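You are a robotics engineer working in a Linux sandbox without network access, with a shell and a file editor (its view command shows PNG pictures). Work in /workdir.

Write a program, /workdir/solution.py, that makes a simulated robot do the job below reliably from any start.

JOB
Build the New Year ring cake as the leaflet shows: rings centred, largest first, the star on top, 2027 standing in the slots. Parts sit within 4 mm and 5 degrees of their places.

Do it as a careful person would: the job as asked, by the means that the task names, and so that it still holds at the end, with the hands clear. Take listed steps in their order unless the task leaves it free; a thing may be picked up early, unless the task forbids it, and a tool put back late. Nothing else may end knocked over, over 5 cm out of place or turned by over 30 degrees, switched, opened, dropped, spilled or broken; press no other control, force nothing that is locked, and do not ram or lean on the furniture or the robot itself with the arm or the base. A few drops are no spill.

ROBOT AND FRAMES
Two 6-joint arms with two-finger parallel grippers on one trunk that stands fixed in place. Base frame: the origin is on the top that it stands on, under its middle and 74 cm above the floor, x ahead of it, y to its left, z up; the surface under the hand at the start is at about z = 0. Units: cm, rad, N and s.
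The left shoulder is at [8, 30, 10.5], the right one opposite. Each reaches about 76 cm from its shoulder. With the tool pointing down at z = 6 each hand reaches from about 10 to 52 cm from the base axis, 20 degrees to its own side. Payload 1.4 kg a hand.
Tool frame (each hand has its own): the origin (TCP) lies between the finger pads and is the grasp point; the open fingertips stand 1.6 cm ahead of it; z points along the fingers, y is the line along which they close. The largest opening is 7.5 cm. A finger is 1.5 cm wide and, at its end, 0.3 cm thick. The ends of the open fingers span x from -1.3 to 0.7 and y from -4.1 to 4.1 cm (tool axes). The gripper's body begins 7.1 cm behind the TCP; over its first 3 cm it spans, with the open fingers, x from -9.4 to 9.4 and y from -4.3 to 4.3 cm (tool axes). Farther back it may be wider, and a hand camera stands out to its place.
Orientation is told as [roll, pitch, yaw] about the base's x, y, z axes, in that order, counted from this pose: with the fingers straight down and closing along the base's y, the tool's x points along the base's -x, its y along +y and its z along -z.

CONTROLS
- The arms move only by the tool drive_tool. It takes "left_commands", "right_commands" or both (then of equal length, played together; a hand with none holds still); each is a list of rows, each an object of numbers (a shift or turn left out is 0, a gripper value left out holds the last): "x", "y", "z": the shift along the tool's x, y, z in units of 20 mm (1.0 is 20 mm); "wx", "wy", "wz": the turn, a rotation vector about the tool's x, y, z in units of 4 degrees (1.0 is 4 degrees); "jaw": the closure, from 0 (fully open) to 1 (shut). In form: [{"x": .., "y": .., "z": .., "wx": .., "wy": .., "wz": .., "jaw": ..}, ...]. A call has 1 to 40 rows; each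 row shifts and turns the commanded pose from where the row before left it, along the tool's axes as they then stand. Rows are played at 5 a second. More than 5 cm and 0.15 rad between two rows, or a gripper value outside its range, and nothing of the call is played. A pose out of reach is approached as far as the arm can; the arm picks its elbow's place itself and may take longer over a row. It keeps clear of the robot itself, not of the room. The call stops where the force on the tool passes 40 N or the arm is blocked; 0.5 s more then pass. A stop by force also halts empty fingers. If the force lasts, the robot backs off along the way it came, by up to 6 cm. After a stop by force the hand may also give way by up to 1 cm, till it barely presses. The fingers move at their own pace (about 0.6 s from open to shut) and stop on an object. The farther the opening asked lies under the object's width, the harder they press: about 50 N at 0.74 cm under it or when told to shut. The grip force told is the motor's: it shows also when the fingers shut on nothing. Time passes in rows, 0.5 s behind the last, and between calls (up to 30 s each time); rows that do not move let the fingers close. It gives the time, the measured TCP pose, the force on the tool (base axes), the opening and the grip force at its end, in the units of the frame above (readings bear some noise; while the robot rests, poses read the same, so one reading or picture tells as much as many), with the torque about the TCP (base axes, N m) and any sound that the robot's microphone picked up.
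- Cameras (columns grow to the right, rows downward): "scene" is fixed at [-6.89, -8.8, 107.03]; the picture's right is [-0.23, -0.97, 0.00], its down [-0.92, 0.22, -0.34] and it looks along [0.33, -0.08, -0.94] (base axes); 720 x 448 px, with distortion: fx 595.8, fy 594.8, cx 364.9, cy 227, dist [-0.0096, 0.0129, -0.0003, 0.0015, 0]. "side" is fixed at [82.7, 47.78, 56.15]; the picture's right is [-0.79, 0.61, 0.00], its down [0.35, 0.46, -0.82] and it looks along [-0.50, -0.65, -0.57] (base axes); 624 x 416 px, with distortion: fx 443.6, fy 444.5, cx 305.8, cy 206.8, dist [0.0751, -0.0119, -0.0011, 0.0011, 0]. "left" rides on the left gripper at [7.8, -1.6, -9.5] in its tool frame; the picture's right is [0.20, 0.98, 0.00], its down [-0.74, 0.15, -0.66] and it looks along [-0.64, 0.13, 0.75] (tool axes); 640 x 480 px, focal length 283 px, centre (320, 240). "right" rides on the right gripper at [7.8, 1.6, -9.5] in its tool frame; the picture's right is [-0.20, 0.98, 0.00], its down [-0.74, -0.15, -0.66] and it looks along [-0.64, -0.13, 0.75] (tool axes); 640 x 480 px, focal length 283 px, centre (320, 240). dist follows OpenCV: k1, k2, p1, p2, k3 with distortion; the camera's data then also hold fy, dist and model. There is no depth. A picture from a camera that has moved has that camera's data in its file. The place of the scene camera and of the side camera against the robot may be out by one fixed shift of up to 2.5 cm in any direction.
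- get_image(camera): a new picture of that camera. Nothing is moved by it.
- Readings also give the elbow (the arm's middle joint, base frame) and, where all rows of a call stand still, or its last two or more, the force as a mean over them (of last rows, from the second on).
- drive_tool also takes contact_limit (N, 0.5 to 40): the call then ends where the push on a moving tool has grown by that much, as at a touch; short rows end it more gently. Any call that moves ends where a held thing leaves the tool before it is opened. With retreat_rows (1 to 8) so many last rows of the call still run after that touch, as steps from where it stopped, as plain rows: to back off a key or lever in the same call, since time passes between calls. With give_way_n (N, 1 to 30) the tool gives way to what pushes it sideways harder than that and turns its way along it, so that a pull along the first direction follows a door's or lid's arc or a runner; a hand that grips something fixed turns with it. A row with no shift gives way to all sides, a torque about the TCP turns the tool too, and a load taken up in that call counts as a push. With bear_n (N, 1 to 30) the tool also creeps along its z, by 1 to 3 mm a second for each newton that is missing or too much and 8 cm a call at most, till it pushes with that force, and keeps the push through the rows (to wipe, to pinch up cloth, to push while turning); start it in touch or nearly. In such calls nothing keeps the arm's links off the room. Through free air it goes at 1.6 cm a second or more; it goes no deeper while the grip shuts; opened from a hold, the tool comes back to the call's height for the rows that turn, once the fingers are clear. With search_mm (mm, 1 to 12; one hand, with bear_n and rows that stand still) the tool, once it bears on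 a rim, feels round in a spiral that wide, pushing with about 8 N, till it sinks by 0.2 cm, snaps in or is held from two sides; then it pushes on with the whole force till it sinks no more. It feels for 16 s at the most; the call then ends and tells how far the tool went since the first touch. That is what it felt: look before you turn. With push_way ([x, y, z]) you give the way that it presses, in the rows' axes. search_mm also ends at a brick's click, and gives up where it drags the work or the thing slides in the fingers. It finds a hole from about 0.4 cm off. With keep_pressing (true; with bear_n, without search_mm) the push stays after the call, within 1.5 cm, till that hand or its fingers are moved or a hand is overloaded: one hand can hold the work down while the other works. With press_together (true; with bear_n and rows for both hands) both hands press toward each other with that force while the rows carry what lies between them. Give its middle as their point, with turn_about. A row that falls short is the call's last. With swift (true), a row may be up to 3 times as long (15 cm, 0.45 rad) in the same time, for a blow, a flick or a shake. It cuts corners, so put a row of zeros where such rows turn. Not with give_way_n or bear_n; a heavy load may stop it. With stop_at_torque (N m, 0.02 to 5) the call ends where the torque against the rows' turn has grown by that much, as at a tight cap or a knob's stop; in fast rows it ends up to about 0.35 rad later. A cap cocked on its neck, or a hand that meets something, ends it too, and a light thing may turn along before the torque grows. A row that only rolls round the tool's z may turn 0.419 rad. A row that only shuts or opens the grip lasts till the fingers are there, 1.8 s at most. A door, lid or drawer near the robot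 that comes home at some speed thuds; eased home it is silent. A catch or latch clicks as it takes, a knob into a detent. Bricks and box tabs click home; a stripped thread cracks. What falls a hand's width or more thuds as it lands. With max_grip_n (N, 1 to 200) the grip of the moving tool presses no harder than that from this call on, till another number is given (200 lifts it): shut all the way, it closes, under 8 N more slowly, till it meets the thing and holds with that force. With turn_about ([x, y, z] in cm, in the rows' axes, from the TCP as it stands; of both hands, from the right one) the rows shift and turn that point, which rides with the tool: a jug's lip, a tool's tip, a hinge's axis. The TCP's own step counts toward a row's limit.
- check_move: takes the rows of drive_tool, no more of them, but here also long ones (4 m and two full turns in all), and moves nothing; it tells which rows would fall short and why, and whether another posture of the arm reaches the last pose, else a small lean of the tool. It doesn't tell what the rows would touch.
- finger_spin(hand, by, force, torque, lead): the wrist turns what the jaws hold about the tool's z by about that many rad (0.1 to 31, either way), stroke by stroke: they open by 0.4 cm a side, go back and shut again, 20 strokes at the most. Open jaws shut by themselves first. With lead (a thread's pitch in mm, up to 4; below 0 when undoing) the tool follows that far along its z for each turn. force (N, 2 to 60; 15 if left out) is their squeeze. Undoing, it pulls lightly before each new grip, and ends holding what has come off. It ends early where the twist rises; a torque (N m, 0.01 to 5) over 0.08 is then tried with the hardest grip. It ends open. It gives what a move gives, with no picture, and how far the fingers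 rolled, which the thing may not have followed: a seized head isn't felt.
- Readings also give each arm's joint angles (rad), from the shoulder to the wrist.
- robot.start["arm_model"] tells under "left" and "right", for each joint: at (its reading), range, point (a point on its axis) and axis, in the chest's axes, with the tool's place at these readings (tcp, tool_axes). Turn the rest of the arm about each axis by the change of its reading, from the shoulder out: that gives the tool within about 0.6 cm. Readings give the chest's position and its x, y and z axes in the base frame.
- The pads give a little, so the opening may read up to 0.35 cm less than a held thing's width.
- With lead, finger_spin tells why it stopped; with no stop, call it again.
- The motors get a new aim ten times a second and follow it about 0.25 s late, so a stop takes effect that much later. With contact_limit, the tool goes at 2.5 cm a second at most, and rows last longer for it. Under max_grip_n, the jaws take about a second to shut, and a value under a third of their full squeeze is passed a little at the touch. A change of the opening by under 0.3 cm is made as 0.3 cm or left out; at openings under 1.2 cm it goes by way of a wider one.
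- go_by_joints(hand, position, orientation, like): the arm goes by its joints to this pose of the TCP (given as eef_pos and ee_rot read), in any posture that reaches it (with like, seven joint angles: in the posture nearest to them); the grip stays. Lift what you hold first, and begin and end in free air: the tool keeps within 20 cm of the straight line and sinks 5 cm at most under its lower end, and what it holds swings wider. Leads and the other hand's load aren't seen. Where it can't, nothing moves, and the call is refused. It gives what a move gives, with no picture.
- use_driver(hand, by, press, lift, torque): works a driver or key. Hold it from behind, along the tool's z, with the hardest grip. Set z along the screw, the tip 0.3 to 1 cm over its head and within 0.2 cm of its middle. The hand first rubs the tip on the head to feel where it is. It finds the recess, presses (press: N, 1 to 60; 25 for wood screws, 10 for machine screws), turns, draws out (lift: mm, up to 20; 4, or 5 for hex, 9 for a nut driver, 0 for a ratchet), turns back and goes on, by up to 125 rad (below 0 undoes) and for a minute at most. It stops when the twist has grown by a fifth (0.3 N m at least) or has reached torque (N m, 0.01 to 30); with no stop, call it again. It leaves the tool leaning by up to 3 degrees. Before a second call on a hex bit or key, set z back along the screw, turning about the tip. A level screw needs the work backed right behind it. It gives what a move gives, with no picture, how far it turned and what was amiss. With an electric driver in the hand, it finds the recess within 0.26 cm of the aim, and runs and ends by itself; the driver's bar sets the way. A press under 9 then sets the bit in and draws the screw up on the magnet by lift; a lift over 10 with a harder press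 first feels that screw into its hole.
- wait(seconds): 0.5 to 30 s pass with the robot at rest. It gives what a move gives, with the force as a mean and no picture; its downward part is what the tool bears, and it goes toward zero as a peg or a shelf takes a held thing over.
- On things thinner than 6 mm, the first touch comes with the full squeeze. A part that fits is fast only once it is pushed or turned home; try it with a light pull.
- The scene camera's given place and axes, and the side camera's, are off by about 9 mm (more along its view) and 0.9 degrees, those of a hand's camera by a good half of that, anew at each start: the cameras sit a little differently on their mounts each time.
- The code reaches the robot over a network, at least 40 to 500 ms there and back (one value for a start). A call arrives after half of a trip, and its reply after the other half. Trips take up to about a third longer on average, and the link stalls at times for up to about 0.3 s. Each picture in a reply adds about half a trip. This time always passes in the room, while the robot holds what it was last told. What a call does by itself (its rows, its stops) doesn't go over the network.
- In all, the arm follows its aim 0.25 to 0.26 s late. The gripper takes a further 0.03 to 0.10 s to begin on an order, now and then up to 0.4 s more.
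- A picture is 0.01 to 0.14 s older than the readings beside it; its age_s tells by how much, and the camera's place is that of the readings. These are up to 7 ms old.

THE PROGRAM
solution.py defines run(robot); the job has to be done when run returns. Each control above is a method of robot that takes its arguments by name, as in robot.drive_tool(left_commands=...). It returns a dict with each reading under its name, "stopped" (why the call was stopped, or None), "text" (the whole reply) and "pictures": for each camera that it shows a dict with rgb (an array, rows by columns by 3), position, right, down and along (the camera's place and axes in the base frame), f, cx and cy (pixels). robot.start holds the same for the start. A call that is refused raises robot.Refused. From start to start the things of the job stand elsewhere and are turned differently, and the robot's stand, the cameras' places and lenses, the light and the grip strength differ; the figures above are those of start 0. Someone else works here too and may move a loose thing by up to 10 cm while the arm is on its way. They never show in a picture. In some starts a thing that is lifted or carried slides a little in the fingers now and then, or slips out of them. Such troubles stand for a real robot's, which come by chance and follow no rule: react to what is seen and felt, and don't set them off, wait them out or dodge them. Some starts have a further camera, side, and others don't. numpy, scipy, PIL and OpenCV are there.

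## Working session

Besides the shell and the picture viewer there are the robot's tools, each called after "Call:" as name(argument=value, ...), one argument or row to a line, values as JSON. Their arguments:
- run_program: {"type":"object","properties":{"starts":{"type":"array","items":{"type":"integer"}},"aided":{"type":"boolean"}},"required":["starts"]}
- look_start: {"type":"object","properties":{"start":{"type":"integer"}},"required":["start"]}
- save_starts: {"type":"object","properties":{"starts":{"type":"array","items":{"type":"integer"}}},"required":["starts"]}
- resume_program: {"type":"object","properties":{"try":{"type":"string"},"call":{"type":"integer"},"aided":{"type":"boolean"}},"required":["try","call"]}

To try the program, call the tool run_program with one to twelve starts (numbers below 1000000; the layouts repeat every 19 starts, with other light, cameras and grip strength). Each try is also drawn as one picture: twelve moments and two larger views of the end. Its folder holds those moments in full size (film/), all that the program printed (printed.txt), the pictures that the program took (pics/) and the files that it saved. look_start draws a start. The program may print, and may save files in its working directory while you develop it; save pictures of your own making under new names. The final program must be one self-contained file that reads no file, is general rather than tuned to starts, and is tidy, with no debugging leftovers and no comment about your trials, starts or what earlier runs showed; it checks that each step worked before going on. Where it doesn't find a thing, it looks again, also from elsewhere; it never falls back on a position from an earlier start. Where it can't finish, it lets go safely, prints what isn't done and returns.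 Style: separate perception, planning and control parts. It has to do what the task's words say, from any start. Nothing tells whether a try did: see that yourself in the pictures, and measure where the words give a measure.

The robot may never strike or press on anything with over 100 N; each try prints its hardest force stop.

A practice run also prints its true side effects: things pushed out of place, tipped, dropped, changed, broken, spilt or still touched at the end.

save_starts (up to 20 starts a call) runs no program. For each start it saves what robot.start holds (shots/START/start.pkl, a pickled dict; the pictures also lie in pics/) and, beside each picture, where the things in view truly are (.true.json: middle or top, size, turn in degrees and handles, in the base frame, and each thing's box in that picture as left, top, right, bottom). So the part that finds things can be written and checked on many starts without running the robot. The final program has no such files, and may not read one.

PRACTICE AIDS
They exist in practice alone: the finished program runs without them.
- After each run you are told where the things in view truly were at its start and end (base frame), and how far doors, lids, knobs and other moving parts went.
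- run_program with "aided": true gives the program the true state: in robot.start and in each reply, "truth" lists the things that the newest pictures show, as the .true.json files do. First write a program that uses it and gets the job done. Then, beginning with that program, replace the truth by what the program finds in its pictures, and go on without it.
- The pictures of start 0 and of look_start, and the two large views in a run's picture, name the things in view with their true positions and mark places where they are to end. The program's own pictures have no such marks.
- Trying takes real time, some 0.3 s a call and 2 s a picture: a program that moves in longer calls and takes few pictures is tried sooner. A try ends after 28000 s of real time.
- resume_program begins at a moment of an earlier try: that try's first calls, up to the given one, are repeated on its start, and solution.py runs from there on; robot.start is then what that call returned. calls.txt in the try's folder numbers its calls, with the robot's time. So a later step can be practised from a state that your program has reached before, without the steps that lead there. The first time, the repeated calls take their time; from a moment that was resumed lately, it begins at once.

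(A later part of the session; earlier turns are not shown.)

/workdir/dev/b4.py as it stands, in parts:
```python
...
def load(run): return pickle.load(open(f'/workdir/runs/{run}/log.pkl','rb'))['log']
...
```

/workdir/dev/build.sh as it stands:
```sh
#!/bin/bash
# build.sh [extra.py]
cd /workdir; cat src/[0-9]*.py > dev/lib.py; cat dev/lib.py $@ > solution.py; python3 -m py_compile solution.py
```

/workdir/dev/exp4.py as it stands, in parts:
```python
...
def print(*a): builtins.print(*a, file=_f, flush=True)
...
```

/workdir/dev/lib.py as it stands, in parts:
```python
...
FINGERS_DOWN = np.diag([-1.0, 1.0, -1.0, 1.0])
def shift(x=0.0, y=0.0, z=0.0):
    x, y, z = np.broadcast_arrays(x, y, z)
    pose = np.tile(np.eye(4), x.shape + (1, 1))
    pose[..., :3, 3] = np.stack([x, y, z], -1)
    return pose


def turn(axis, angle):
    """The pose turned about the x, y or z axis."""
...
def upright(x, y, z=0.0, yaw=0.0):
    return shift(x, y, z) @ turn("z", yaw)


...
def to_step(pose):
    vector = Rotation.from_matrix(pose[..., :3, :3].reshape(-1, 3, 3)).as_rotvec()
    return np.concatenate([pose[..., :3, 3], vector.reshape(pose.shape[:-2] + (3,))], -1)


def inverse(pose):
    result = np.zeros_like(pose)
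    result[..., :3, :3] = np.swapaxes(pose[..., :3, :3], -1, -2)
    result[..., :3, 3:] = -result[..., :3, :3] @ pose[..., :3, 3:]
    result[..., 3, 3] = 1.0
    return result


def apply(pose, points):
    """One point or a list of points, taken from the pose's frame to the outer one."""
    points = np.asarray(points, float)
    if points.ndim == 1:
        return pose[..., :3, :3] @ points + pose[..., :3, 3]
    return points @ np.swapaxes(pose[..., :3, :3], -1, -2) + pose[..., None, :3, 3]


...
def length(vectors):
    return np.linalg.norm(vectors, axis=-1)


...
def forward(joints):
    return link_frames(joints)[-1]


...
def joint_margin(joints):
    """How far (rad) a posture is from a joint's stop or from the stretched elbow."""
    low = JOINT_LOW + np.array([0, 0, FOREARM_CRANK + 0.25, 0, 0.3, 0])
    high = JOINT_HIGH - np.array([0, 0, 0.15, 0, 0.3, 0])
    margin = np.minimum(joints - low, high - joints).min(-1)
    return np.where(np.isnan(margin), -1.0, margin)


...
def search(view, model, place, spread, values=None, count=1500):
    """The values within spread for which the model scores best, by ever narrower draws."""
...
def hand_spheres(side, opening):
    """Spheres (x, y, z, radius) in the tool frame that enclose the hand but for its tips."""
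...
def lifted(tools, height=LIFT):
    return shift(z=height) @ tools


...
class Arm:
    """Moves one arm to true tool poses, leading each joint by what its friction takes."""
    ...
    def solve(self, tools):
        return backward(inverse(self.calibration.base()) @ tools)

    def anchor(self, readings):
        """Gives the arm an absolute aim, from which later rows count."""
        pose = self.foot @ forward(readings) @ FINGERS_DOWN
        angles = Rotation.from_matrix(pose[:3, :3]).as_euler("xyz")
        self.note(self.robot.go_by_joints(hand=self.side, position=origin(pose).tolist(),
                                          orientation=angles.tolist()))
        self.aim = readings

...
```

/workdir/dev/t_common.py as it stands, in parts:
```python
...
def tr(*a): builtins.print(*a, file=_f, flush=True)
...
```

```bash
cd /workdir; for d in runs/019*; do echo $d; sort $d/trace.txt | cut -c1-300; done
```

```text
runs/019_start17
0.00  12 f1 r0 1.7 1.39/11 1.34/4  1.33/3  1.33/3  1.33/3  
0.00  12 f1 r1 1.6 1.39/10 1.34/3  1.33/3  1.33/3  1.33/2  
0.00  12 f1 r3 1.9 1.29/13 1.17/2  1.19/2  1.19/3  1.19/3  
0.00  12 f1 r4 1.7 1.39/9  1.33/4  1.33/3  1.33/4  1.33/3  
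0.00  12 f1 r5 1.9 1.29/8  1.22/3  1.22/3  1.22/3  1.22/4  
0.00  12 f1 r5 1.9 1.33/8  1.22/3  1.24/3  1.24/3  1.24/3  
0.00  12 f3 r0 2.3 1.38/10 1.33/4  1.33/3  1.31/4  1.31/3  
0.00  12 f3 r4 1.6 1.39/9  1.33/3  1.33/3  1.33/3  1.33/3  
0.00  12 f3 r4 1.7 1.39/9  1.33/3  1.33/3  1.33/3  1.33/3  
0.00  12 f3 r5 1.7 1.33/8  1.26/5  1.26/3  1.24/4  1.24/4  
0.80  10 f1 r1 1.7 1.39/11 1.34/3  1.33/3  1.33/2  1.33/2  
0.80  10 f1 r2 1.6 1.38/10 1.29/3  1.29/4  1.29/3  1.29/4  
0.80  10 f1 r3 1.7 1.26/9  1.19/3  1.19/3  1.19/3  1.19/3  
0.80  10 f1 r4 1.7 1.38/9  1.31/3  1.29/4  1.29/3  1.29/3  
0.80  10 f3 r2 1.6 1.31/10 1.24/3  1.22/3  1.22/3  1.22/3  
0.80  10 f3 r2 2.2 1.34/6  1.31/4  1.29/4  1.29/4  1.28/3  
0.80  10 f3 r5 1.7 1.31/8  1.26/5  1.22/4  1.22/3  1.22/4  
0.80  15 f1 r1 1.7 1.39/10 1.33/4  1.33/3  1.33/3  1.33/3  
0.80  15 f1 r4 1.6 1.41/10 1.33/3  1.33/3  1.33/3  1.33/3  
0.80  15 f1 r4 1.7 1.38/9  1.29/3  1.29/3  1.29/3  1.29/3  
0.80  15 f1 r6 2.5 1.22/14 1.14/4  1.14/4  1.14/4  1.14/3  
0.80  15 f3 r0 1.7 1.39/11 1.33/4  1.33/3  1.33/3  1.33/3  
0.80  15 f3 r1 1.7 1.39/10 1.33/3  1.33/3  1.33/3  1.33/3  
0.80  15 f3 r2 2.0 1.38/10 1.31/3  1.29/3  1.29/3  1.29/3  
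0.80  15 f3 r4 1.7 1.39/9  1.33/3  1.33/3  1.33/3  1.33/4  
0.80  15 f3 r6 1.9 1.22/10 1.00/3  1.02/5  1.02/4  1.02/4  
1.00 200 f1 r2 1.6 1.17/12 1.14/4  1.16/5  1.16/5  1.16/5  
1.00 200 f1 r3 1.3 1.22/13 1.16/4  1.16/4  1.16/4  1.16/4  
1.00 200 f1 r5 1.5 1.17/13 1.16/5  1.17/5  1.17/5  1.17/5  
1.00 200 f3 r1 1.0 1.29/19 1.22/5  1.22/5  1.22/5  1.22/5  
1.00 200 f3 r2 1.0 1.22/18 1.16/5  1.16/4  1.16/5  1.16/5  
1.00 200 f3 r5 1.0 1.22/17 1.17/5  1.17/4  1.17/5  1.17/5  
1.00 200 f3 r5 1.7 1.16/9  1.14/6  1.16/5  1.16/5  1.16/5  
1.05 200 f1 r0 1.0 1.33/20 1.29/5  1.28/5  1.28/4  1.28/4  
1.05 200 f1 r0 1.1 1.33/15 1.28/4  1.28/4  1.28/4  1.28/4  
1.05 200 f1 r0 1.1 1.34/16 1.28/4  1.28/4  1.28/4  1.28/4  
1.05 200 f1 r1 1.1 1.31/14 1.26/4  1.26/4  1.26/4  1.26/5  
1.05 200 f1 r1 1.1 1.33/16 1.26/4  1.26/4  1.26/4  1.26/4  
1.05 200 f1 r2 1.1 1.26/12 1.19/3  1.19/3  1.19/4  1.19/4  
1.05 200 f1 r3 1.0 1.26/10 1.17/2  1.17/3  1.17/3  1.17/3  
1.05 200 f1 r3 1.1 1.26/12 1.16/3  1.17/3  1.17/4  1.17/4  
1.05 200 f1 r6 1.0 1.16/6  TROUBLE BAD
1.05 200 f3 r0 1.0 1.34/16 1.29/4  1.29/4  1.29/4  1.29/4  
1.05 200 f3 r0 1.7 1.22/9  1.22/5  1.22/5  1.22/5  1.22/5  
1.05 200 f3 r1 1.1 1.34/16 1.28/5  1.28/4  1.28/4  1.28/4  
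1.05 200 f3 r2 1.1 1.29/15 1.21/4  1.22/4  1.22/4  1.22/4  
1.05 200 f3 r3 1.0 1.24/12 TROUBLE BAD
1.05 200 f3 r3 1.1 1.22/11 1.16/3  1.16/4  1.16/4  1.16/3  
1.05 200 f3 r4 1.1 1.31/15 1.26/4  1.26/5  1.26/5  1.26/5  
1.05 200 f3 r5 1.0 1.26/11 1.19/4  1.19/4  1.19/4  1.19/5  
cal 0.9680851063829787 [ 7.99  1.93 -9.4 ] [0.9, 0.76, 0.8, 0.96, 0.9, 0.89, 1.0, 0.9, 0.9] [-0.69  0.08] [-0.12  0.08 -0.43 -1.5   0.06 -1.32]
{'name': 'almond ring', 'centre': [20.6, 13.9, 1.1], 'size': [8.8, 8.8, 1.4], 'yaw': -86.0, 'tilt': 0, 'foot_top_z': [0.4, 1.8]}
runs/019_start8
0.00  12 f1 r2 2.0 1.26/12 1.18/3  1.18/3  1.18/3  1.18/3  
0.00  12 f1 r3 1.7 1.23/7  1.18/4  1.18/3  1.18/3  1.18/3  
0.00  12 f1 r3 2.4 1.15/10 1.12/5  1.15/4  1.15/4  1.15/5  
0.00  12 f1 r4 1.6 1.37/9  1.32/4  1.32/3  1.32/3  1.32/4  
0.00  12 f1 r5 1.5 1.26/8  1.18/3  1.18/4  1.18/4  1.18/3  
0.00  12 f1 r5 2.3 1.12/11 1.09/5  1.12/5  1.12/5  1.12/5  
0.00  12 f3 r0 1.6 1.37/10 1.34/4  1.34/4  1.32/3  1.32/3  
0.00  12 f3 r0 1.6 1.37/10 1.34/4  1.34/4  1.34/4  1.34/3  
0.00  12 f3 r1 2.3 1.23/10 1.18/5  1.18/4  1.18/4  1.18/4  
0.00  12 f3 r2 1.6 1.29/7  1.15/4  1.15/3  1.18/4  1.18/4  
0.00  12 f3 r6 1.8 1.29/7  1.26/5  1.26/5  1.23/5  1.23/4  
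0.00  12 f3 r6 2.5 1.23/9  1.23/4  1.23/4  1.23/5  1.23/5  
0.80  10 f1 r3 1.6 1.29/8  1.20/3  1.20/2  1.20/3  1.20/4  
0.80  10 f1 r4 1.6 1.29/9  1.23/4  1.23/4  1.23/3  1.23/3  
0.80  10 f1 r5 1.6 1.26/7  1.18/3  1.18/3  1.18/3  1.18/3  
0.80  10 f1 r6 1.7 1.26/8  1.23/4  1.23/4  1.23/4  1.23/3  
0.80  10 f1 r6 1.8 1.29/7  1.26/3  1.26/4  1.26/3  1.26/4  
0.80  10 f3 r0 2.2 1.37/7  1.34/5  1.32/4  1.32/4  1.29/4  
0.80  10 f3 r1 1.7 1.26/8  1.23/3  1.23/3  1.23/3  1.23/2  
0.80  10 f3 r2 1.5 1.26/9  1.18/3  1.20/3  1.20/4  1.20/3  
0.80  10 f3 r3 1.6 1.26/9  1.20/3  1.20/3  1.20/4  1.20/3  
0.80  10 f3 r3 1.7 1.26/6  1.18/3  1.18/3  1.18/4  1.18/3  
0.80  10 f3 r4 1.8 1.40/6  1.37/4  1.34/3  1.34/3  1.34/3  
0.80  10 f3 r5 1.8 1.20/8  1.15/3  1.15/3  1.15/3  1.15/4  
0.80  15 f1 r1 1.8 1.26/11 1.20/4  1.20/4  1.20/3  1.20/4  
0.80  15 f1 r1 1.9 1.29/9  1.23/4  1.23/3  1.23/4  1.23/3  
0.80  15 f1 r2 2.0 1.26/9  1.18/4  1.18/4  1.18/3  1.18/4  
0.80  15 f1 r2 2.3 1.15/11 1.12/5  1.12/5  1.15/5  1.15/5  
0.80  15 f1 r3 2.4 1.18/10 1.15/4  1.15/5  1.15/5  1.15/5  
0.80  15 f1 r4 1.6 1.29/10 1.23/3  1.23/3  1.23/4  1.23/3  
0.80  15 f1 r4 2.3 1.20/10 1.18/4  1.18/4  1.18/5  1.18/4  
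0.80  15 f3 r2 2.3 1.15/10 1.12/4  1.15/4  1.15/5  1.15/5  
0.80  15 f3 r3 2.0 1.23/9  1.18/3  1.18/3  1.18/3  1.18/3  
0.80  15 f3 r5 2.0 1.29/12 1.23/4  1.23/4  1.23/4  1.23/4  
1.00 200 f1 r0 1.0 1.26/26 1.23/5  1.23/5  1.26/5  1.26/6  
1.00 200 f1 r1 1.2 1.18/16 1.15/4  1.15/4  1.15/5  1.15/4  
1.00 200 f1 r1 1.5 1.15/13 1.12/5  1.12/5  1.15/4  1.15/5  
1.00 200 f1 r3 1.1 1.15/14 1.12/5  1.12/5  1.12/5  1.12/5  
1.00 200 f1 r4 1.1 1.18/18 1.12/5  1.15/5  1.15/5  1.15/5  
1.00 200 f1 r5 1.0 1.15/16 1.12/4  1.12/5  1.09/4  1.12/5  
1.00 200 f1 r6 1.7 1.12/10 1.15/6  1.15/6  1.18/5  1.18/5  
1.00 200 f3 r0 0.9 1.29/26 1.26/5  1.26/6  1.26/6  1.26/6  
1.00 200 f3 r0 1.0 1.26/21 1.23/5  1.23/6  1.23/5  1.26/5  
1.00 200 f3 r2 1.0 1.18/15 1.12/4  1.15/5  1.15/5  1.15/4  
1.00 200 f3 r4 0.9 1.20/16 1.15/5  1.15/4  1.15/5  1.15/5  
1.00 200 f3 r5 1.7 1.09/12 1.12/7  1.12/6  1.12/6  1.12/6  
1.00 200 f3 r6 1.7 1.12/9  1.15/6  1.15/6  1.15/6  1.15/6  
1.00 200 f3 r6 1.7 1.12/9  1.15/6  1.15/6  1.15/6  1.15/6  
1.05 200 f1 r1 1.0 1.23/14 1.18/4  1.18/4  1.18/4  1.18/4  
1.05 200 f1 r1 1.6 1.18/15 1.15/6  1.15/5  1.15/5  1.15/5  
1.05 200 f1 r2 0.9 1.23/12 1.15/3  1.15/4  1.15/4  1.15/4  
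1.05 200 f1 r4 0.9 1.26/17 1.23/5  1.23/4  1.23/5  1.23/5  
1.05 200 f3 r0 1.2 1.29/25 1.26/6  1.26/5  1.26/5  1.26/5  
1.05 200 f3 r0 1.5 1.20/14 1.23/6  1.23/6  1.23/6  1.23/7  
1.05 200 f3 r5 0.9 1.18/13 TROUBLE BAD
1.05 200 f3 r6 1.0 1.20/14 1.15/5  1.18/5  1.18/6  1.18/5  
cal 0.9680851063829787 [ 7.64  1.84 -9.4 ] [0.99, 0.84, 0.91, 0.96, 0.93, 0.91, 0.86, 0.98, 0.99] [0.28 0.04] [-0.16  0.42  0.05  0.79  0.18 -0.85]
{'name': 'almond ring', 'centre': [23.7, 13.9, 1.1], 'size': [8.8, 8.8, 1.4], 'yaw': -87.0, 'tilt': 0, 'foot_top_z': [0.4, 1.8]}
```

```bash
cd /workdir; cat dev/show.py dev/b4.py dev/mont.py; ls runs/005_start16 runs/005_start16/pics | head -60; python3 -c "
import pickle
d=pickle.load(open('dev/s16.pkl','rb')); print(type(d), len(d)); 
for k in (d if isinstance(d,dict) else range(len(d))): print(k, type(d[k]), getattr(d[k],'shape',None) if not isinstance(d[k],dict) else list(d[k]))
" | head -30
```

```text
import sys,pickle,cv2
from mont import mont
D=pickle.load(open(f'../runs/{sys.argv[1]}/log.pkl','rb'))
L=D['log']
if len(sys.argv)==2: print([(i,e['tag']) for i,e in enumerate(L)])
else:
    ims=[]
    for i in sys.argv[4:]:
        e=L[int(i)];im=e['pic']['rgb'][:,:,::-1].copy();cv2.putText(im,f"{i} {e['tag']}",(5,470),0,.8,(0,255,0),2);ims.append(im)
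    mont(ims,int(sys.argv[2]),scale=float(sys.argv[3]))
from lib import *
import pickle
from mont import mont
np.set_printoptions(precision=2,suppress=True,linewidth=170)
def view_of(e):
    v=View(e['pic'],e['cam']);v.hide_hand(e['tool'],e['opening']);return v
def load(run): return pickle.load(open(f'/workdir/runs/{run}/log.pkl','rb'))['log']
def ring_of(t): return Ring(int(round((16-t['size'][0])/1.2)))
def draw(v,model,pose,im=None,k=2,col=None):
    if im is None: im=cv2.resize(v.rgb[:,:,::-1].astype('u1'),None,fx=k,fy=k,interpolation=cv2.INTER_CUBIC)
    o=outline_in(v,model,pose)
    if len(o.points)==0: return im
    px,n=o.seen_in(v,pose);d,f=model.edges(v,pose,o,px,n,2);ok=f&(np.abs(d)<2*model.roughness)
    for p,s in zip(px,ok):
        cv2.circle(im,tuple(((p+.5)*k-.5).round().astype(int).tolist()),1,col or ((0,255,0) if s else (255,0,255)),-1)
    return im
import sys,cv2,numpy as np
def mont(ims,n=2,out='/workdir/v/a.png',scale=1):
    h=max(i.shape[0] for i in ims); w=max(i.shape[1] for i in ims)
    ims=[np.pad(i,((0,h-i.shape[0]),(0,w-i.shape[1]),(0,0))) for i in ims]
    while len(ims)%n: ims.append(ims[0]*0)
    m=np.vstack([np.hstack(ims[i:i+n]) for i in range(0,len(ims),n)])
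    if scale!=1: m=cv2.resize(m,None,fx=scale,fy=scale,interpolation=cv2.INTER_AREA if scale<1 else cv2.INTER_CUBIC)
    cv2.imwrite(out,m)
if __name__=='__main__':
    ims=[]
    for f in sys.argv[3:]:
        i=cv2.imread(f); cv2.putText(i,f.split('/')[-1],(5,i.shape[0]-8),0,0.7,(0,255,0),2); ims.append(i)
    mont(ims,int(sys.argv[1]),scale=float(sys.argv[2]))
runs/005_start16:
calls.txt
film
film.png
log.pkl
pics
printed.txt
solution.py
trace.txt

runs/005_start16/pics:
000_left.json
000_left.png
000_right.json
000_right.png
000_scene.json
000_scene.png
000_side.json
000_side.png
005_right.json
005_right.png
010_right.json
010_right.png
015_right.json
015_right.png
021_right.json
021_right.png
026_right.json
026_right.png
031_right.json
031_right.png
035_right.json
035_right.png
040_right.json
040_right.png
045_right.json
045_right.png
050_right.json
050_right.png
054_right.json
054_right.png
059_right.json
059_right.png
064_right.json
064_right.png
069_right.json
069_right.png
074_right.json
074_right.png
079_right.json
079_right.png
084_right.json
084_right.png
088_right.json
088_right.png
096_left.json
096_left.png
100_left.json
100_left.png
105_left.jsonTraceback (most recent call last):
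  File "<string>", line 3, in <module>
    d=pickle.load(open('dev/s16.pkl','rb')); print(type(d), len(d));
ModuleNotFoundError: No module named 'kin'
```

View /workdir/start0/pics/000_scene.png

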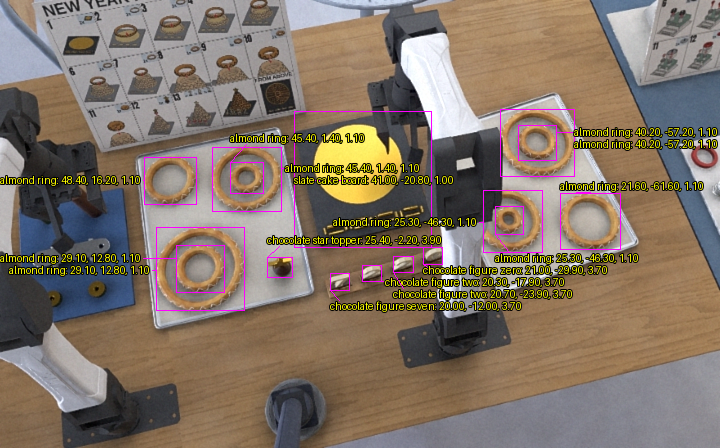

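```bash
cd /workdir/dev; python3 - <<'EOF'
import pickle
d=pickle.load(open('s16.pkl','rb')); print(type(d), len(d))
for i,k in enumerate(d): 
    e=d[k] if isinstance(d,dict) else k
    print(k if isinstance(d,dict) else i, type(e), list(e)[:8] if isinstance(e,dict) else getattr(e,'shape',len(e)))
    if i>3: break
D=pickle.load(open('../runs/005_start16/log.pkl','rb')); print(type(D)); 
L=D['log'] if isinstance(D,dict) else D
print([(i,e.get('tag')) for i,e in enumerate(L)])
EOF
```

```text
<class 'list'> 2
0 <class 'dict'> ['run', 'side', 'L', 'M', 'k', 'Tb', 'x', 'truth']
1 <class 'dict'> ['run', 'side', 'L', 'M', 'k', 'Tb', 'x', 'truth']
<class 'dict'>
[(0, 'slots'), (1, 'slots'), (2, 'slots'), (3, 'slots'), (4, 'figs'), (5, 'figs'), (6, 'figs'), (7, 'figs'), (8, 'figs'), (9, 'figs'), (10, 'star'), (11, 'star'), (12, 'star'), (13, 'star'), (14, 'star'), (15, 'ring'), (16, 'ring'), (17, 'ring'), (18, 'figs'), (19, 'star'), (20, 'star')]
```

```bash
cd /workdir/dev; python3 show.py 005_start16 3 0.8 0 2 4 7 10 12
```

```text
(no output)
```

View /workdir/v/a.png

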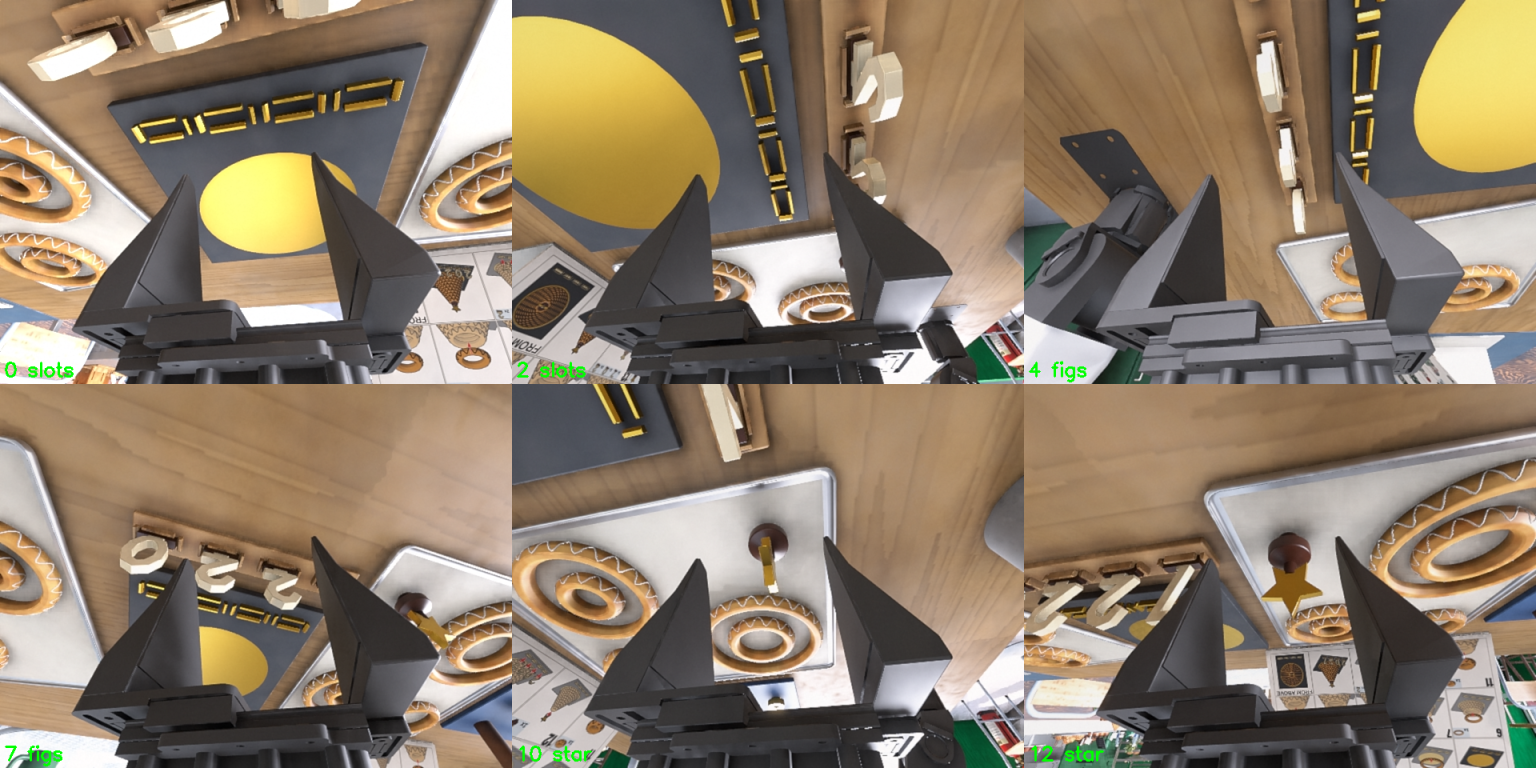

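```bash
cd /workdir/dev; cat b2.py; ls ../shots/0 ../shots/0/pics; python3 - <<'EOF'
import json,glob,pickle,numpy as np
for s in range(19):
    f=glob.glob(f'../shots/{s}/**/*scene.true.json',recursive=True)[0]
    T=json.load(open(f)); T=T if isinstance(T,list) else T.get('things',T)
    st=pickle.load(open(f'../shots/{s}/start.pkl','rb'))
    g=lambda n:[t for t in T if n in t['name']]
    print(s,'foot',np.round(st['arm_model']['right']['point'][0][:2],1),'B',g('board')[0]['centre'][:2],g('board')[0]['yaw']+90,'star',g('star')[0]['centre'][:2],g('star')[0]['yaw']+90,'7',g('seven')[0]['centre'][:2],'0',g('zero')[0]['centre'][:2],g('zero')[0]['yaw']+90, list(st['pictures']).count('side'))
EOF
```

```text
from lib import *
exec(open('t_common.py').read())
import time,json,glob
def truth(s):
    T={}
    for f in glob.glob(f'../shots/{s}/pics/*.true.json'):
        for t in json.load(open(f))['things']: T[(t['name'],tuple(t['centre']),tuple(t['size']))]=t
    return list(T.values())
class Rb: pass
if __name__=='__main__':
  for s in range(19):
    r=Rb();r.start=pickle.load(open(f'../shots/{s}/start.pkl','rb'))
    try: board,parts=truth_parts(truth(s))
    except Exception as e: print(s,'missing');continue
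    A=[Arm(r,'right'),Arm(r,'left')];out=[];t0=time.time()
    ncal=[len(plan_calibration(a,board,surround(board,parts))) for a in A]
    for p in parts:
        ts=[plan_transfer(a,p,p.goal(board),surround(board,parts,p)) for a in A]
        t=min(ts,key=lambda t:t.cost)
        out.append('%s%.1f/%d'%(t.arm.side[0],t.cost,round(10*tilt_of(t.take@FINGERS_DOWN))))
        p.pose=p.goal(board)
    print(s,'%.0fs'%(time.time()-t0),' '.join(out))
../shots/0:
pics
start.pkl

../shots/0/pics:
000_left.json
000_left.png
000_left.true.json
000_right.json
000_right.png
000_right.true.json
000_scene.json
000_scene.png
000_scene.true.json
000_side.json
000_side.png
000_side.true.json
0 foot [  6. -30.] B [41.0, -20.8] 1.0 star [25.4, -2.2] 0.0 7 [20.0, -12.0] 0 [21.0, -29.9] 3.0 1
1 foot [  6. -30.] B [40.4, -20.8] -3.0 star [19.5, -1.2] -1.0 7 [20.1, -11.7] 0 [19.1, -29.6] -3.0 1
2 foot [  6. -30.] B [36.5, 3.8] -1.0 star [19.0, 23.4] 1.0 7 [17.4, 12.4] 0 [12.8, -4.9] -15.0 1
3 foot [  6. -30.] B [41.5, -21.0] 0.0 star [25.5, -1.8] 0.0 7 [17.7, -14.1] 0 [21.7, -31.6] 13.0 1
4 foot [  6. -30.] B [41.5, -21.0] 0.0 star [25.1, -1.6] 0.0 7 [23.6, -11.9] 0 [18.7, -29.2] -16.0 1
5 foot [  6. -30.] B [41.5, -21.0] 0.0 star [25.9, -2.6] 2.0 7 [21.4, -12.7] 0 [22.5, -30.6] 4.0 1
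6 foot [  6. -30.] B [36.5, -26.0] 0.0 star [20.2, -6.3] -2.0 7 [20.1, -17.8] 0 [17.9, -35.7] -7.0 1
7 foot [  6. -30.] B [41.9, -20.5] -1.0 star [25.2, -1.8] -2.0 7 [17.3, -14.0] 0 [21.7, -31.4] 14.0 1
8 foot [  6. -30.] B [42.4, -21.4] 2.0 star [20.7, -1.9] 2.0 7 [22.7, -12.1] 0 [19.5, -29.7] -10.0 1
9 foot [  6. -30.] B [42.9, -21.2] -3.0 star [25.5, -1.4] -1.0 7 [23.6, -13.3] 0 [19.3, -30.8] -14.0 1
10 foot [  6. -30.] B [36.2, -26.0] -4.0 star [20.0, -6.5] -2.0 7 [18.8, -16.7] 0 [16.7, -34.5] -7.0 1
11 foot [  6. -30.] B [38.2, 4.7] 0.0 star [20.2, 24.0] -2.0 7 [18.4, 11.9] 0 [10.6, -4.3] -26.0 1
12 foot [  6. -30.] B [39.7, -21.0] -2.0 star [26.5, -2.5] 0.0 7 [19.5, -11.8] 0 [19.8, -29.8] 1.0 1
13 foot [  6. -30.] B [41.5, -21.0] 0.0 star [24.6, -1.8] 1.0 7 [18.9, -11.8] 0 [18.4, -29.7] -2.0 1
14 foot [  6. -30.] B [35.7, -26.4] -1.0 star [21.3, -6.3] 1.0 7 [14.6, -17.3] 0 [15.1, -35.2] 2.0 1
15 foot [  6. -30.] B [36.5, -26.0] 0.0 star [20.0, -6.4] -2.0 7 [15.7, -16.9] 0 [16.5, -34.8] 3.0 1
16 foot [  6. -30.] B [41.5, -21.0] 0.0 star [24.4, -2.0] 0.0 7 [24.9, -11.4] 0 [25.3, -29.4] 1.0 1
17 foot [  6. -30.] B [40.6, -20.5] -1.0 star [17.8, -2.0] 1.0 7 [20.7, -11.5] 0 [22.5, -29.4] 6.0 1
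18 foot [  6. -30.] B [43.2, -20.8] 0.0 star [26.5, -2.5] 0.0 7 [19.4, -14.8] 0 [26.3, -31.4] 23.0 1
```

```bash
cd /workdir; cat > dev/t13.py <<'EOF'
def main(robot):
    a = Arm(robot, 'right')
    a.anchor(a.solve(upright(30, -30, 22) @ FINGERS_DOWN))
    def check(T):
        way = [forward(a.aim)] + [inverse(a.foot) @ t for t in (lifted(T, 12), T)]
        rows = [dict(zip(("x", "y", "z", "wx", "wy", "wz"), (to_step(inverse(p) @ q) / np.repeat([2.0, np.radians(4)], 3)).tolist())) for p, q in zip(way, way[1:])]
        return robot.check_move(right_commands=rows)['text']
    first = True
    for yaw in (0, .8, 1.57, -1.57):
        for pitch in (-.4, -.2, 0, .2, .4):
            out = []
            for r in (8, 9, 10, 11, 12, 14, 16, 18):
                T = upright(6 + r, -30, 5.5, yaw) @ turn('y', pitch) @ FINGERS_DOWN
                t = check(T); ok = 'every row is in reach' in t
                if not ok and (first or (yaw, pitch, r) in ((1.57, 0, 8), (0, 0, 11))): tr(t); first = False
                S = hand_spheres('right', 3.0); C = apply(T, S[:, :3])
                out.append('%s%4.1f(%4.1f)' % ('+' if ok else '-', (length(C - (8, -30, 10.5)) - S[:, 3]).min(), joint_margin(a.solve(T))))
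            tr(yaw, pitch, *out)
EOF
dev/build.sh dev/t_common.py dev/t13.py
```

```text
(no output)
```

Call:
run_program(
  starts=[14],
)

```text
start 14: the program crashed; ended at 0 s after 1 calls; force stops 0; side effects: none; picture: runs/020_start14/film.png
truly, at the start (base frame, cm): slate cake board middle [35.7, -26.4, 1.0], turned -91.0 degrees; almond ring middle [24.8, 8.8, 1.1], turned -89.0 degrees; almond ring middle [42.0, -65.6, 1.1], turned -104.0 degrees; almond ring middle [41.2, -2.5, 1.1], turned -89.0 degrees; almond ring middle [31.8, -50.2, 1.1], turned -104.0 degrees; almond ring middle [23.0, -63.2, 1.1], turned -104.0 degrees; almond ring middle [44.0, 12.3, 1.1], turned -89.0 degrees; almond ring middle [24.8, 8.8, 1.1], turned -89.0 degrees; almond ring middle [42.0, -65.6, 1.1], turned -104.0 degrees; almond ring middle [41.2, -2.5, 1.1], turned -89.0 degrees; almond ring middle [31.8, -50.2, 1.1], turned -104.0 degrees; chocolate star topper middle [21.3, -6.3, 3.9], turned -89.0 degrees; chocolate figure two middle [14.8, -23.2, 3.7], turned -88.0 degrees; chocolate figure zero middle [15.1, -35.2, 3.7], turned -88.0 degrees; chocolate figure two middle [14.9, -29.2, 3.7], turned -88.0 degrees; chocolate figure seven middle [14.6, -17.3, 3.7], turned -88.0 degrees
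truly, at the end (base frame, cm): slate cake board middle [35.7, -26.4, 1.0], turned -91.0 degrees; almond ring middle [24.8, 8.8, 1.1], turned -89.0 degrees; almond ring middle [42.0, -65.6, 1.1], turned -104.0 degrees; almond ring middle [41.2, -2.5, 1.1], turned -89.0 degrees; almond ring middle [31.8, -50.2, 1.1], turned -104.0 degrees; almond ring middle [23.0, -63.2, 1.1], turned -104.0 degrees; almond ring middle [44.0, 12.3, 1.1], turned -89.0 degrees; almond ring middle [24.8, 8.8, 1.1], turned -89.0 degrees; almond ring middle [42.0, -65.6, 1.1], turned -104.0 degrees; almond ring middle [41.2, -2.5, 1.1], turned -89.0 degrees; almond ring middle [31.8, -50.2, 1.1], turned -104.0 degrees; chocolate star topper middle [21.3, -6.3, 3.9], turned -89.0 degrees; chocolate figure two middle [14.8, -23.2, 3.7], turned -88.0 degrees; chocolate figure zero middle [15.1, -35.2, 3.7], turned -88.0 degrees; chocolate figure two middle [14.9, -29.2, 3.7], turned -88.0 degrees; chocolate figure seven middle [14.6, -17.3, 3.7], turned -88.0 degrees
Traceback (most recent call last):
  File "solution.py", line 1171, in run
    try: main(robot)
         ~~~~^^^^^^^
  File "solution.py", line 1184, in main
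    a.anchor(a.solve(upright(30, -30, 22) @ FINGERS_DOWN))
    ~~~~~~~~^^^^^^^^^^^^^^^^^^^^^^^^^^^^^^^^^^^^^^^^^^^^^^
  File "solution.py", line 1029, in anchor
    self.note(self.robot.go_by_joints(hand=self.side, position=origin(pose).tolist(),
              ~~~~~~~~~~~~~~~~~~~~~~~^^^^^^^^^^^^^^^^^^^^^^^^^^^^^^^^^^^^^^^^^^^^^^^^
Refused: it found no way there; nothing moved
```

```bash
cd /workdir; cat runs/020*/trace.txt
```

```text
(no output)
```

```bash
cd /workdir; sed -i 's/upright(30, -30, 22)/upright(30, -30, 14)/; s/lifted(T, 12)/lifted(T, 7)/' dev/t13.py; dev/build.sh dev/t_common.py dev/t13.py
```

```text
(no output)
```

Call:
run_program(
  starts=[14],
  aided=true,
)

```text
start 14: the program ran to its end; ended at 57 s after 161 calls; force stops 0; side effects: none; picture: runs/021_start14/film.png
truly, at the start (base frame, cm): slate cake board middle [35.7, -26.4, 1.0], turned -91.0 degrees; almond ring middle [24.8, 8.8, 1.1], turned -89.0 degrees; almond ring middle [42.0, -65.6, 1.1], turned -104.0 degrees; almond ring middle [41.2, -2.5, 1.1], turned -89.0 degrees; almond ring middle [31.8, -50.2, 1.1], turned -104.0 degrees; almond ring middle [23.0, -63.2, 1.1], turned -104.0 degrees; almond ring middle [44.0, 12.3, 1.1], turned -89.0 degrees; almond ring middle [24.8, 8.8, 1.1], turned -89.0 degrees; almond ring middle [42.0, -65.6, 1.1], turned -104.0 degrees; almond ring middle [41.2, -2.5, 1.1], turned -89.0 degrees; almond ring middle [31.8, -50.2, 1.1], turned -104.0 degrees; chocolate star topper middle [21.3, -6.3, 3.9], turned -89.0 degrees; chocolate figure two middle [14.8, -23.2, 3.7], turned -88.0 degrees; chocolate figure zero middle [15.1, -35.2, 3.7], turned -88.0 degrees; chocolate figure two middle [14.9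, -29.2, 3.7], turned -88.0 degrees; chocolate figure seven middle [14.6, -17.3, 3.7], turned -88.0 degrees
truly, at the end (base frame, cm): slate cake board middle [35.7, -26.4, 1.0], turned -91.0 degrees; almond ring middle [24.8, 8.8, 1.1], turned -89.0 degrees; almond ring middle [42.0, -65.6, 1.1], turned -104.0 degrees; almond ring middle [41.2, -2.5, 1.1], turned -89.0 degrees; almond ring middle [31.8, -50.2, 1.1], turned -104.0 degrees; almond ring middle [23.0, -63.2, 1.1], turned -104.0 degrees; almond ring middle [44.0, 12.3, 1.1], turned -89.0 degrees; almond ring middle [24.8, 8.8, 1.1], turned -89.0 degrees; almond ring middle [42.0, -65.6, 1.1], turned -104.0 degrees; almond ring middle [41.2, -2.5, 1.1], turned -89.0 degrees; almond ring middle [31.8, -50.2, 1.1], turned -104.0 degrees; chocolate star topper middle [21.3, -6.3, 3.9], turned -89.0 degrees; chocolate figure two middle [14.8, -23.2, 3.7], turned -88.0 degrees; chocolate figure zero middle [15.1, -35.2, 3.7], turned -88.0 degrees; chocolate figure two middle [14.9, -29.2, 3.7], turned -88.0 degrees; chocolate figure seven middle [14.6, -17.3, 3.7], turned -88.0 degrees
```

```bash
cd /workdir; cat runs/021*/trace.txt
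```

```text
right hand would fall short: row 1, 2 (row 1: the arm would meet the robot's body; short by 2.5 cm and 0.07 rad; no clear posture reaches the last pose from here; it does with the tool turned by [-0.349, 0.367, -0.14] rad about the base axes)
0 -0.4 - 0.8( 0.3) - 0.5( 0.3) - 0.6( 0.3) - 0.6( 0.3) --0.1( 0.3) --0.9( 0.3) --0.0( 0.3) - 1.6( 0.4)
0 -0.2 - 1.8( 0.3) - 2.0( 0.3) - 1.6( 0.4) - 1.1( 0.4) - 0.9( 0.4) - 1.2( 0.4) - 2.2( 0.5) + 3.8( 0.5)
right hand would fall short: row 2 (row 2: the arm would meet the robot's body; short by 4.1 cm and 0.0 rad; no clear posture reaches the last pose from here; it does with the tool turned by [-0.524, 0.0, 0.0] rad about the base axes)
0 0 - 3.2( 0.3) - 2.9( 0.3) - 2.7( 0.4) - 2.7( 0.4) - 2.8( 0.4) - 3.6( 0.4) + 4.8( 0.5) + 6.3( 0.5)
0 0.2 - 4.1( 0.3) - 4.1( 0.3) - 4.3( 0.3) - 4.6( 0.3) - 5.0( 0.3) + 6.1( 0.4) + 7.4( 0.4) + 9.0( 0.4)
0 0.4 - 5.3( 0.2) - 5.7( 0.3) - 6.1( 0.3) - 6.6( 0.3) - 7.1( 0.3) - 8.5( 0.2) -10.0( 0.2) -11.6( 0.2)
0.8 -0.4 - 1.2( 0.2) - 2.2( 0.3) - 3.1( 0.3) - 4.1( 0.3) - 4.4( 0.3) + 4.8( 0.4) + 5.6( 0.4) + 6.8( 0.4)
0.8 -0.2 - 2.3( 0.3) - 3.2( 0.3) - 4.1( 0.4) - 4.2( 0.4) + 4.3( 0.4) + 4.9( 0.4) + 6.0( 0.5) + 7.3( 0.5)
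0.8 0 - 3.4( 0.3) - 4.2( 0.3) - 4.3( 0.4) + 4.5( 0.4) + 4.8( 0.4) + 5.7( 0.4) + 6.9( 0.5) + 8.4( 0.5)
0.8 0.2 - 4.5( 0.3) - 4.7( 0.3) - 5.0( 0.3) + 5.3( 0.3) + 5.8( 0.3) + 6.9( 0.4) + 8.3( 0.4) + 9.8( 0.4)
0.8 0.4 - 5.2( 0.3) - 5.6( 0.3) - 6.0( 0.3) - 6.5( 0.3) - 7.0( 0.3) + 8.4( 0.3) + 9.9( 0.3) +11.5( 0.3)
1.57 -0.4 - 2.2( 0.1) - 2.9( 0.1) - 3.7( 0.2) - 4.6( 0.2) - 5.5( 0.2) + 7.4( 0.3) + 9.3( 0.3) +11.3( 0.3)
1.57 -0.2 - 1.8( 0.2) - 2.7( 0.2) - 3.5( 0.2) - 4.4( 0.3) - 5.4( 0.3) + 7.3( 0.4) + 9.2( 0.4) +11.2( 0.4)
right hand would fall short: row 1, 2 (row 1: the arm would meet the robot's body; short by 2.7 cm and 0.262 rad; no clear posture reaches the last pose from here)
1.57 0 - 1.8( 0.2) - 2.7( 0.2) - 3.6( 0.3) - 4.5( 0.3) - 5.4( 0.3) + 7.3( 0.4) + 9.3( 0.4) +11.2( 0.5)
1.57 0.2 - 2.0( 0.2) - 2.9( 0.3) - 3.9( 0.3) - 4.8( 0.3) - 5.7( 0.3) + 7.5( 0.4) + 9.4( 0.4) +11.4( 0.4)
1.57 0.4 - 2.5( 0.2) - 3.4( 0.3) - 4.2( 0.3) - 5.1( 0.3) - 6.1( 0.3) + 7.8( 0.4) + 9.7( 0.4) +11.6( 0.4)
-1.57 -0.4 - 2.2( 0.1) - 2.9( 0.1) - 3.7( 0.2) - 4.6( 0.2) - 5.5( 0.2) + 7.4( 0.3) + 9.3( 0.3) +11.3( 0.3)
-1.57 -0.2 - 1.8( 0.2) - 2.7( 0.2) - 3.5( 0.2) - 4.4( 0.3) - 5.4( 0.3) + 7.3( 0.4) + 9.2( 0.4) +11.2( 0.4)
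-1.57 0 - 1.8( 0.2) - 2.7( 0.2) - 3.6( 0.3) - 4.5( 0.3) - 5.4( 0.3) + 7.3( 0.4) + 9.3( 0.4) +11.2( 0.5)
-1.57 0.2 - 2.0( 0.2) - 2.9( 0.3) - 3.9( 0.3) - 4.8( 0.3) - 5.7( 0.3) + 7.5( 0.4) + 9.4( 0.4) +11.4( 0.4)
-1.57 0.4 - 2.5( 0.2) - 3.4( 0.3) - 4.2( 0.3) - 5.1( 0.3) - 6.1( 0.3) + 7.8( 0.4) + 9.7( 0.4) +11.6( 0.4)
```

```bash
cd /workdir; cat > dev/t13.py <<'EOF'
import re
def main(robot):
    a = Arm(robot, 'right')
    a.anchor(a.solve(upright(30, -30, 10) @ FINGERS_DOWN))
    def check(T, r):
        way = [forward(a.aim)] + [inverse(a.foot) @ t for t in (shift(24 - r) @ T, T)]
        rows = [dict(zip(("x", "y", "z", "wx", "wy", "wz"), (to_step(inverse(p) @ q) / np.repeat([2.0, np.radians(4)], 3)).tolist())) for p, q in zip(way, way[1:])]
        return robot.check_move(right_commands=rows)['text']
    for z in (5.5, 9):
      for yaw in (0, .4, .8, 1.2, 1.57, -1.57):
        out = []
        for pitch in (-.9, -.6, -.3, 0, .3, .6, .9):
            T = upright(6 + 6, -30, z, yaw) @ turn('y', pitch) @ FINGERS_DOWN
            t = check(T, 6); m = re.search(r'row ([\d, ]+) \(row \d: (.*?); short by ([\d.]+) cm and ([\d.]+)', t)
            out.append('%-22s' % ('ok' if not m else '%s %s %.1f/%.2f' % (m[1].replace(', ', ''), m[2][-8:], 6 + float(m[3]), float(m[4]))))
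        tr(z, '%5.2f' % yaw, *out)
EOF
dev/build.sh dev/t_common.py dev/t13.py
```

```text
(no output)
```

Call:
run_program(
  starts=[14],
  aided=true,
)

```text
start 14: the program ran to its end; ended at 31 s after 85 calls; force stops 0; side effects: none; picture: runs/022_start14/film.png
truly, at the start (base frame, cm): slate cake board middle [35.7, -26.4, 1.0], turned -91.0 degrees; almond ring middle [24.8, 8.8, 1.1], turned -89.0 degrees; almond ring middle [42.0, -65.6, 1.1], turned -104.0 degrees; almond ring middle [41.2, -2.5, 1.1], turned -89.0 degrees; almond ring middle [31.8, -50.2, 1.1], turned -104.0 degrees; almond ring middle [23.0, -63.2, 1.1], turned -104.0 degrees; almond ring middle [44.0, 12.3, 1.1], turned -89.0 degrees; almond ring middle [24.8, 8.8, 1.1], turned -89.0 degrees; almond ring middle [42.0, -65.6, 1.1], turned -104.0 degrees; almond ring middle [41.2, -2.5, 1.1], turned -89.0 degrees; almond ring middle [31.8, -50.2, 1.1], turned -104.0 degrees; chocolate star topper middle [21.3, -6.3, 3.9], turned -89.0 degrees; chocolate figure two middle [14.8, -23.2, 3.7], turned -88.0 degrees; chocolate figure zero middle [15.1, -35.2, 3.7], turned -88.0 degrees; chocolate figure two middle [14.9, -29.2, 3.7], turned -88.0 degrees; chocolate figure seven middle [14.6, -17.3, 3.7], turned -88.0 degrees
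truly, at the end (base frame, cm): slate cake board middle [35.7, -26.4, 1.0], turned -91.0 degrees; almond ring middle [24.8, 8.8, 1.1], turned -89.0 degrees; almond ring middle [42.0, -65.6, 1.1], turned -104.0 degrees; almond ring middle [41.2, -2.5, 1.1], turned -89.0 degrees; almond ring middle [31.8, -50.2, 1.1], turned -104.0 degrees; almond ring middle [23.0, -63.2, 1.1], turned -104.0 degrees; almond ring middle [44.0, 12.3, 1.1], turned -89.0 degrees; almond ring middle [24.8, 8.8, 1.1], turned -89.0 degrees; almond ring middle [42.0, -65.6, 1.1], turned -104.0 degrees; almond ring middle [41.2, -2.5, 1.1], turned -89.0 degrees; almond ring middle [31.8, -50.2, 1.1], turned -104.0 degrees; chocolate star topper middle [21.3, -6.3, 3.9], turned -89.0 degrees; chocolate figure two middle [14.8, -23.2, 3.7], turned -88.0 degrees; chocolate figure zero middle [15.1, -35.2, 3.7], turned -88.0 degrees; chocolate figure two middle [14.9, -29.2, 3.7], turned -88.0 degrees; chocolate figure seven middle [14.6, -17.3, 3.7], turned -88.0 degrees
```

```bash
cd /workdir; cat runs/022*/trace.txt
```

```text
5.5  0.00 2 t's body 20.1/0.00   2 t's body 21.2/0.00   2 t's body 18.9/0.00   2 t's body 15.1/0.00   2 t's body 10.9/0.00   12 houlder) 6.3/0.05   12 houlder) 8.0/0.42  
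5.5  0.40 2 t's body 19.4/0.00   2 t's body 20.6/0.00   2 t's body 18.0/0.00   2 t's body 14.9/0.00   2 t's body 11.4/0.00   2 t's body 9.4/0.00    12 houlder) 7.8/0.44  
5.5  0.80 2 t's body 16.7/0.00   2 t's body 13.6/0.00   2 t's body 12.5/0.00   2 t's body 11.2/0.00   2 t's body 10.7/0.00   2 t's body 9.3/0.00    12 houlder) 7.3/0.40  
5.5  1.20 2 houlder) 15.1/0.00   2 t's body 14.1/0.00   2 t's body 13.7/0.00   2 t's body 12.6/0.00   2 t's body 11.4/0.00   2 t's body 10.0/0.00   2 t's body 9.2/0.00   
5.5  1.57 12 houlder) 6.2/0.07   2 t's body 13.0/0.00   2 t's body 13.1/0.00   2 t's body 13.1/0.00   2 t's body 12.7/0.00   2 t's body 12.4/0.00   2 t's body 11.5/0.00  
5.5 -1.57 12 houlder) 6.2/0.07   2 houlder) 12.9/0.00   2 t's body 13.3/0.00   2 t's body 13.3/0.00   2 t's body 13.0/0.00   2 t's body 12.5/0.00   2 t's body 11.6/0.00  
9  0.00 2 t's body 22.2/0.00   2 t's body 20.8/0.00   2 t's body 16.5/0.00   2 t's body 11.5/0.00   2 t's body 9.1/0.00    12 houlder) 6.2/0.19   12 houlder) 6.4/0.51  
9  0.40 2 t's body 21.2/0.00   2 t's body 19.7/0.00   2 t's body 15.8/0.00   2 t's body 10.9/0.00   2 t's body 9.5/0.00    12 houlder) 6.2/0.21   12 houlder) 6.5/0.54  
9  0.80 2 t's body 13.5/0.00   2 t's body 11.7/0.00   2 t's body 11.1/0.00   2 t's body 10.2/0.00   2 t's body 9.8/0.00    12 houlder) 6.1/0.10   12 houlder) 6.4/0.59  
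9  1.20 2 houlder) 15.1/0.00   2 t's body 12.8/0.00   2 t's body 12.2/0.00   2 t's body 11.5/0.00   2 t's body 10.7/0.00   2 t's body 10.3/0.00   12 houlder) 6.1/0.44  
9  1.57 12 houlder) 6.1/0.07   2 houlder) 12.8/0.00   2 t's body 12.0/0.00   2 t's body 11.7/0.00   2 t's body 11.7/0.00   2 t's body 12.1/0.00   2 t's body 12.2/0.00  
9 -1.57 12 houlder) 6.1/0.07   2 houlder) 12.8/0.00   2 t's body 12.0/0.00   2 t's body 12.0/0.00   2 t's body 11.7/0.00   2 t's body 11.8/0.00   2 t's body 11.9/0.00  
```

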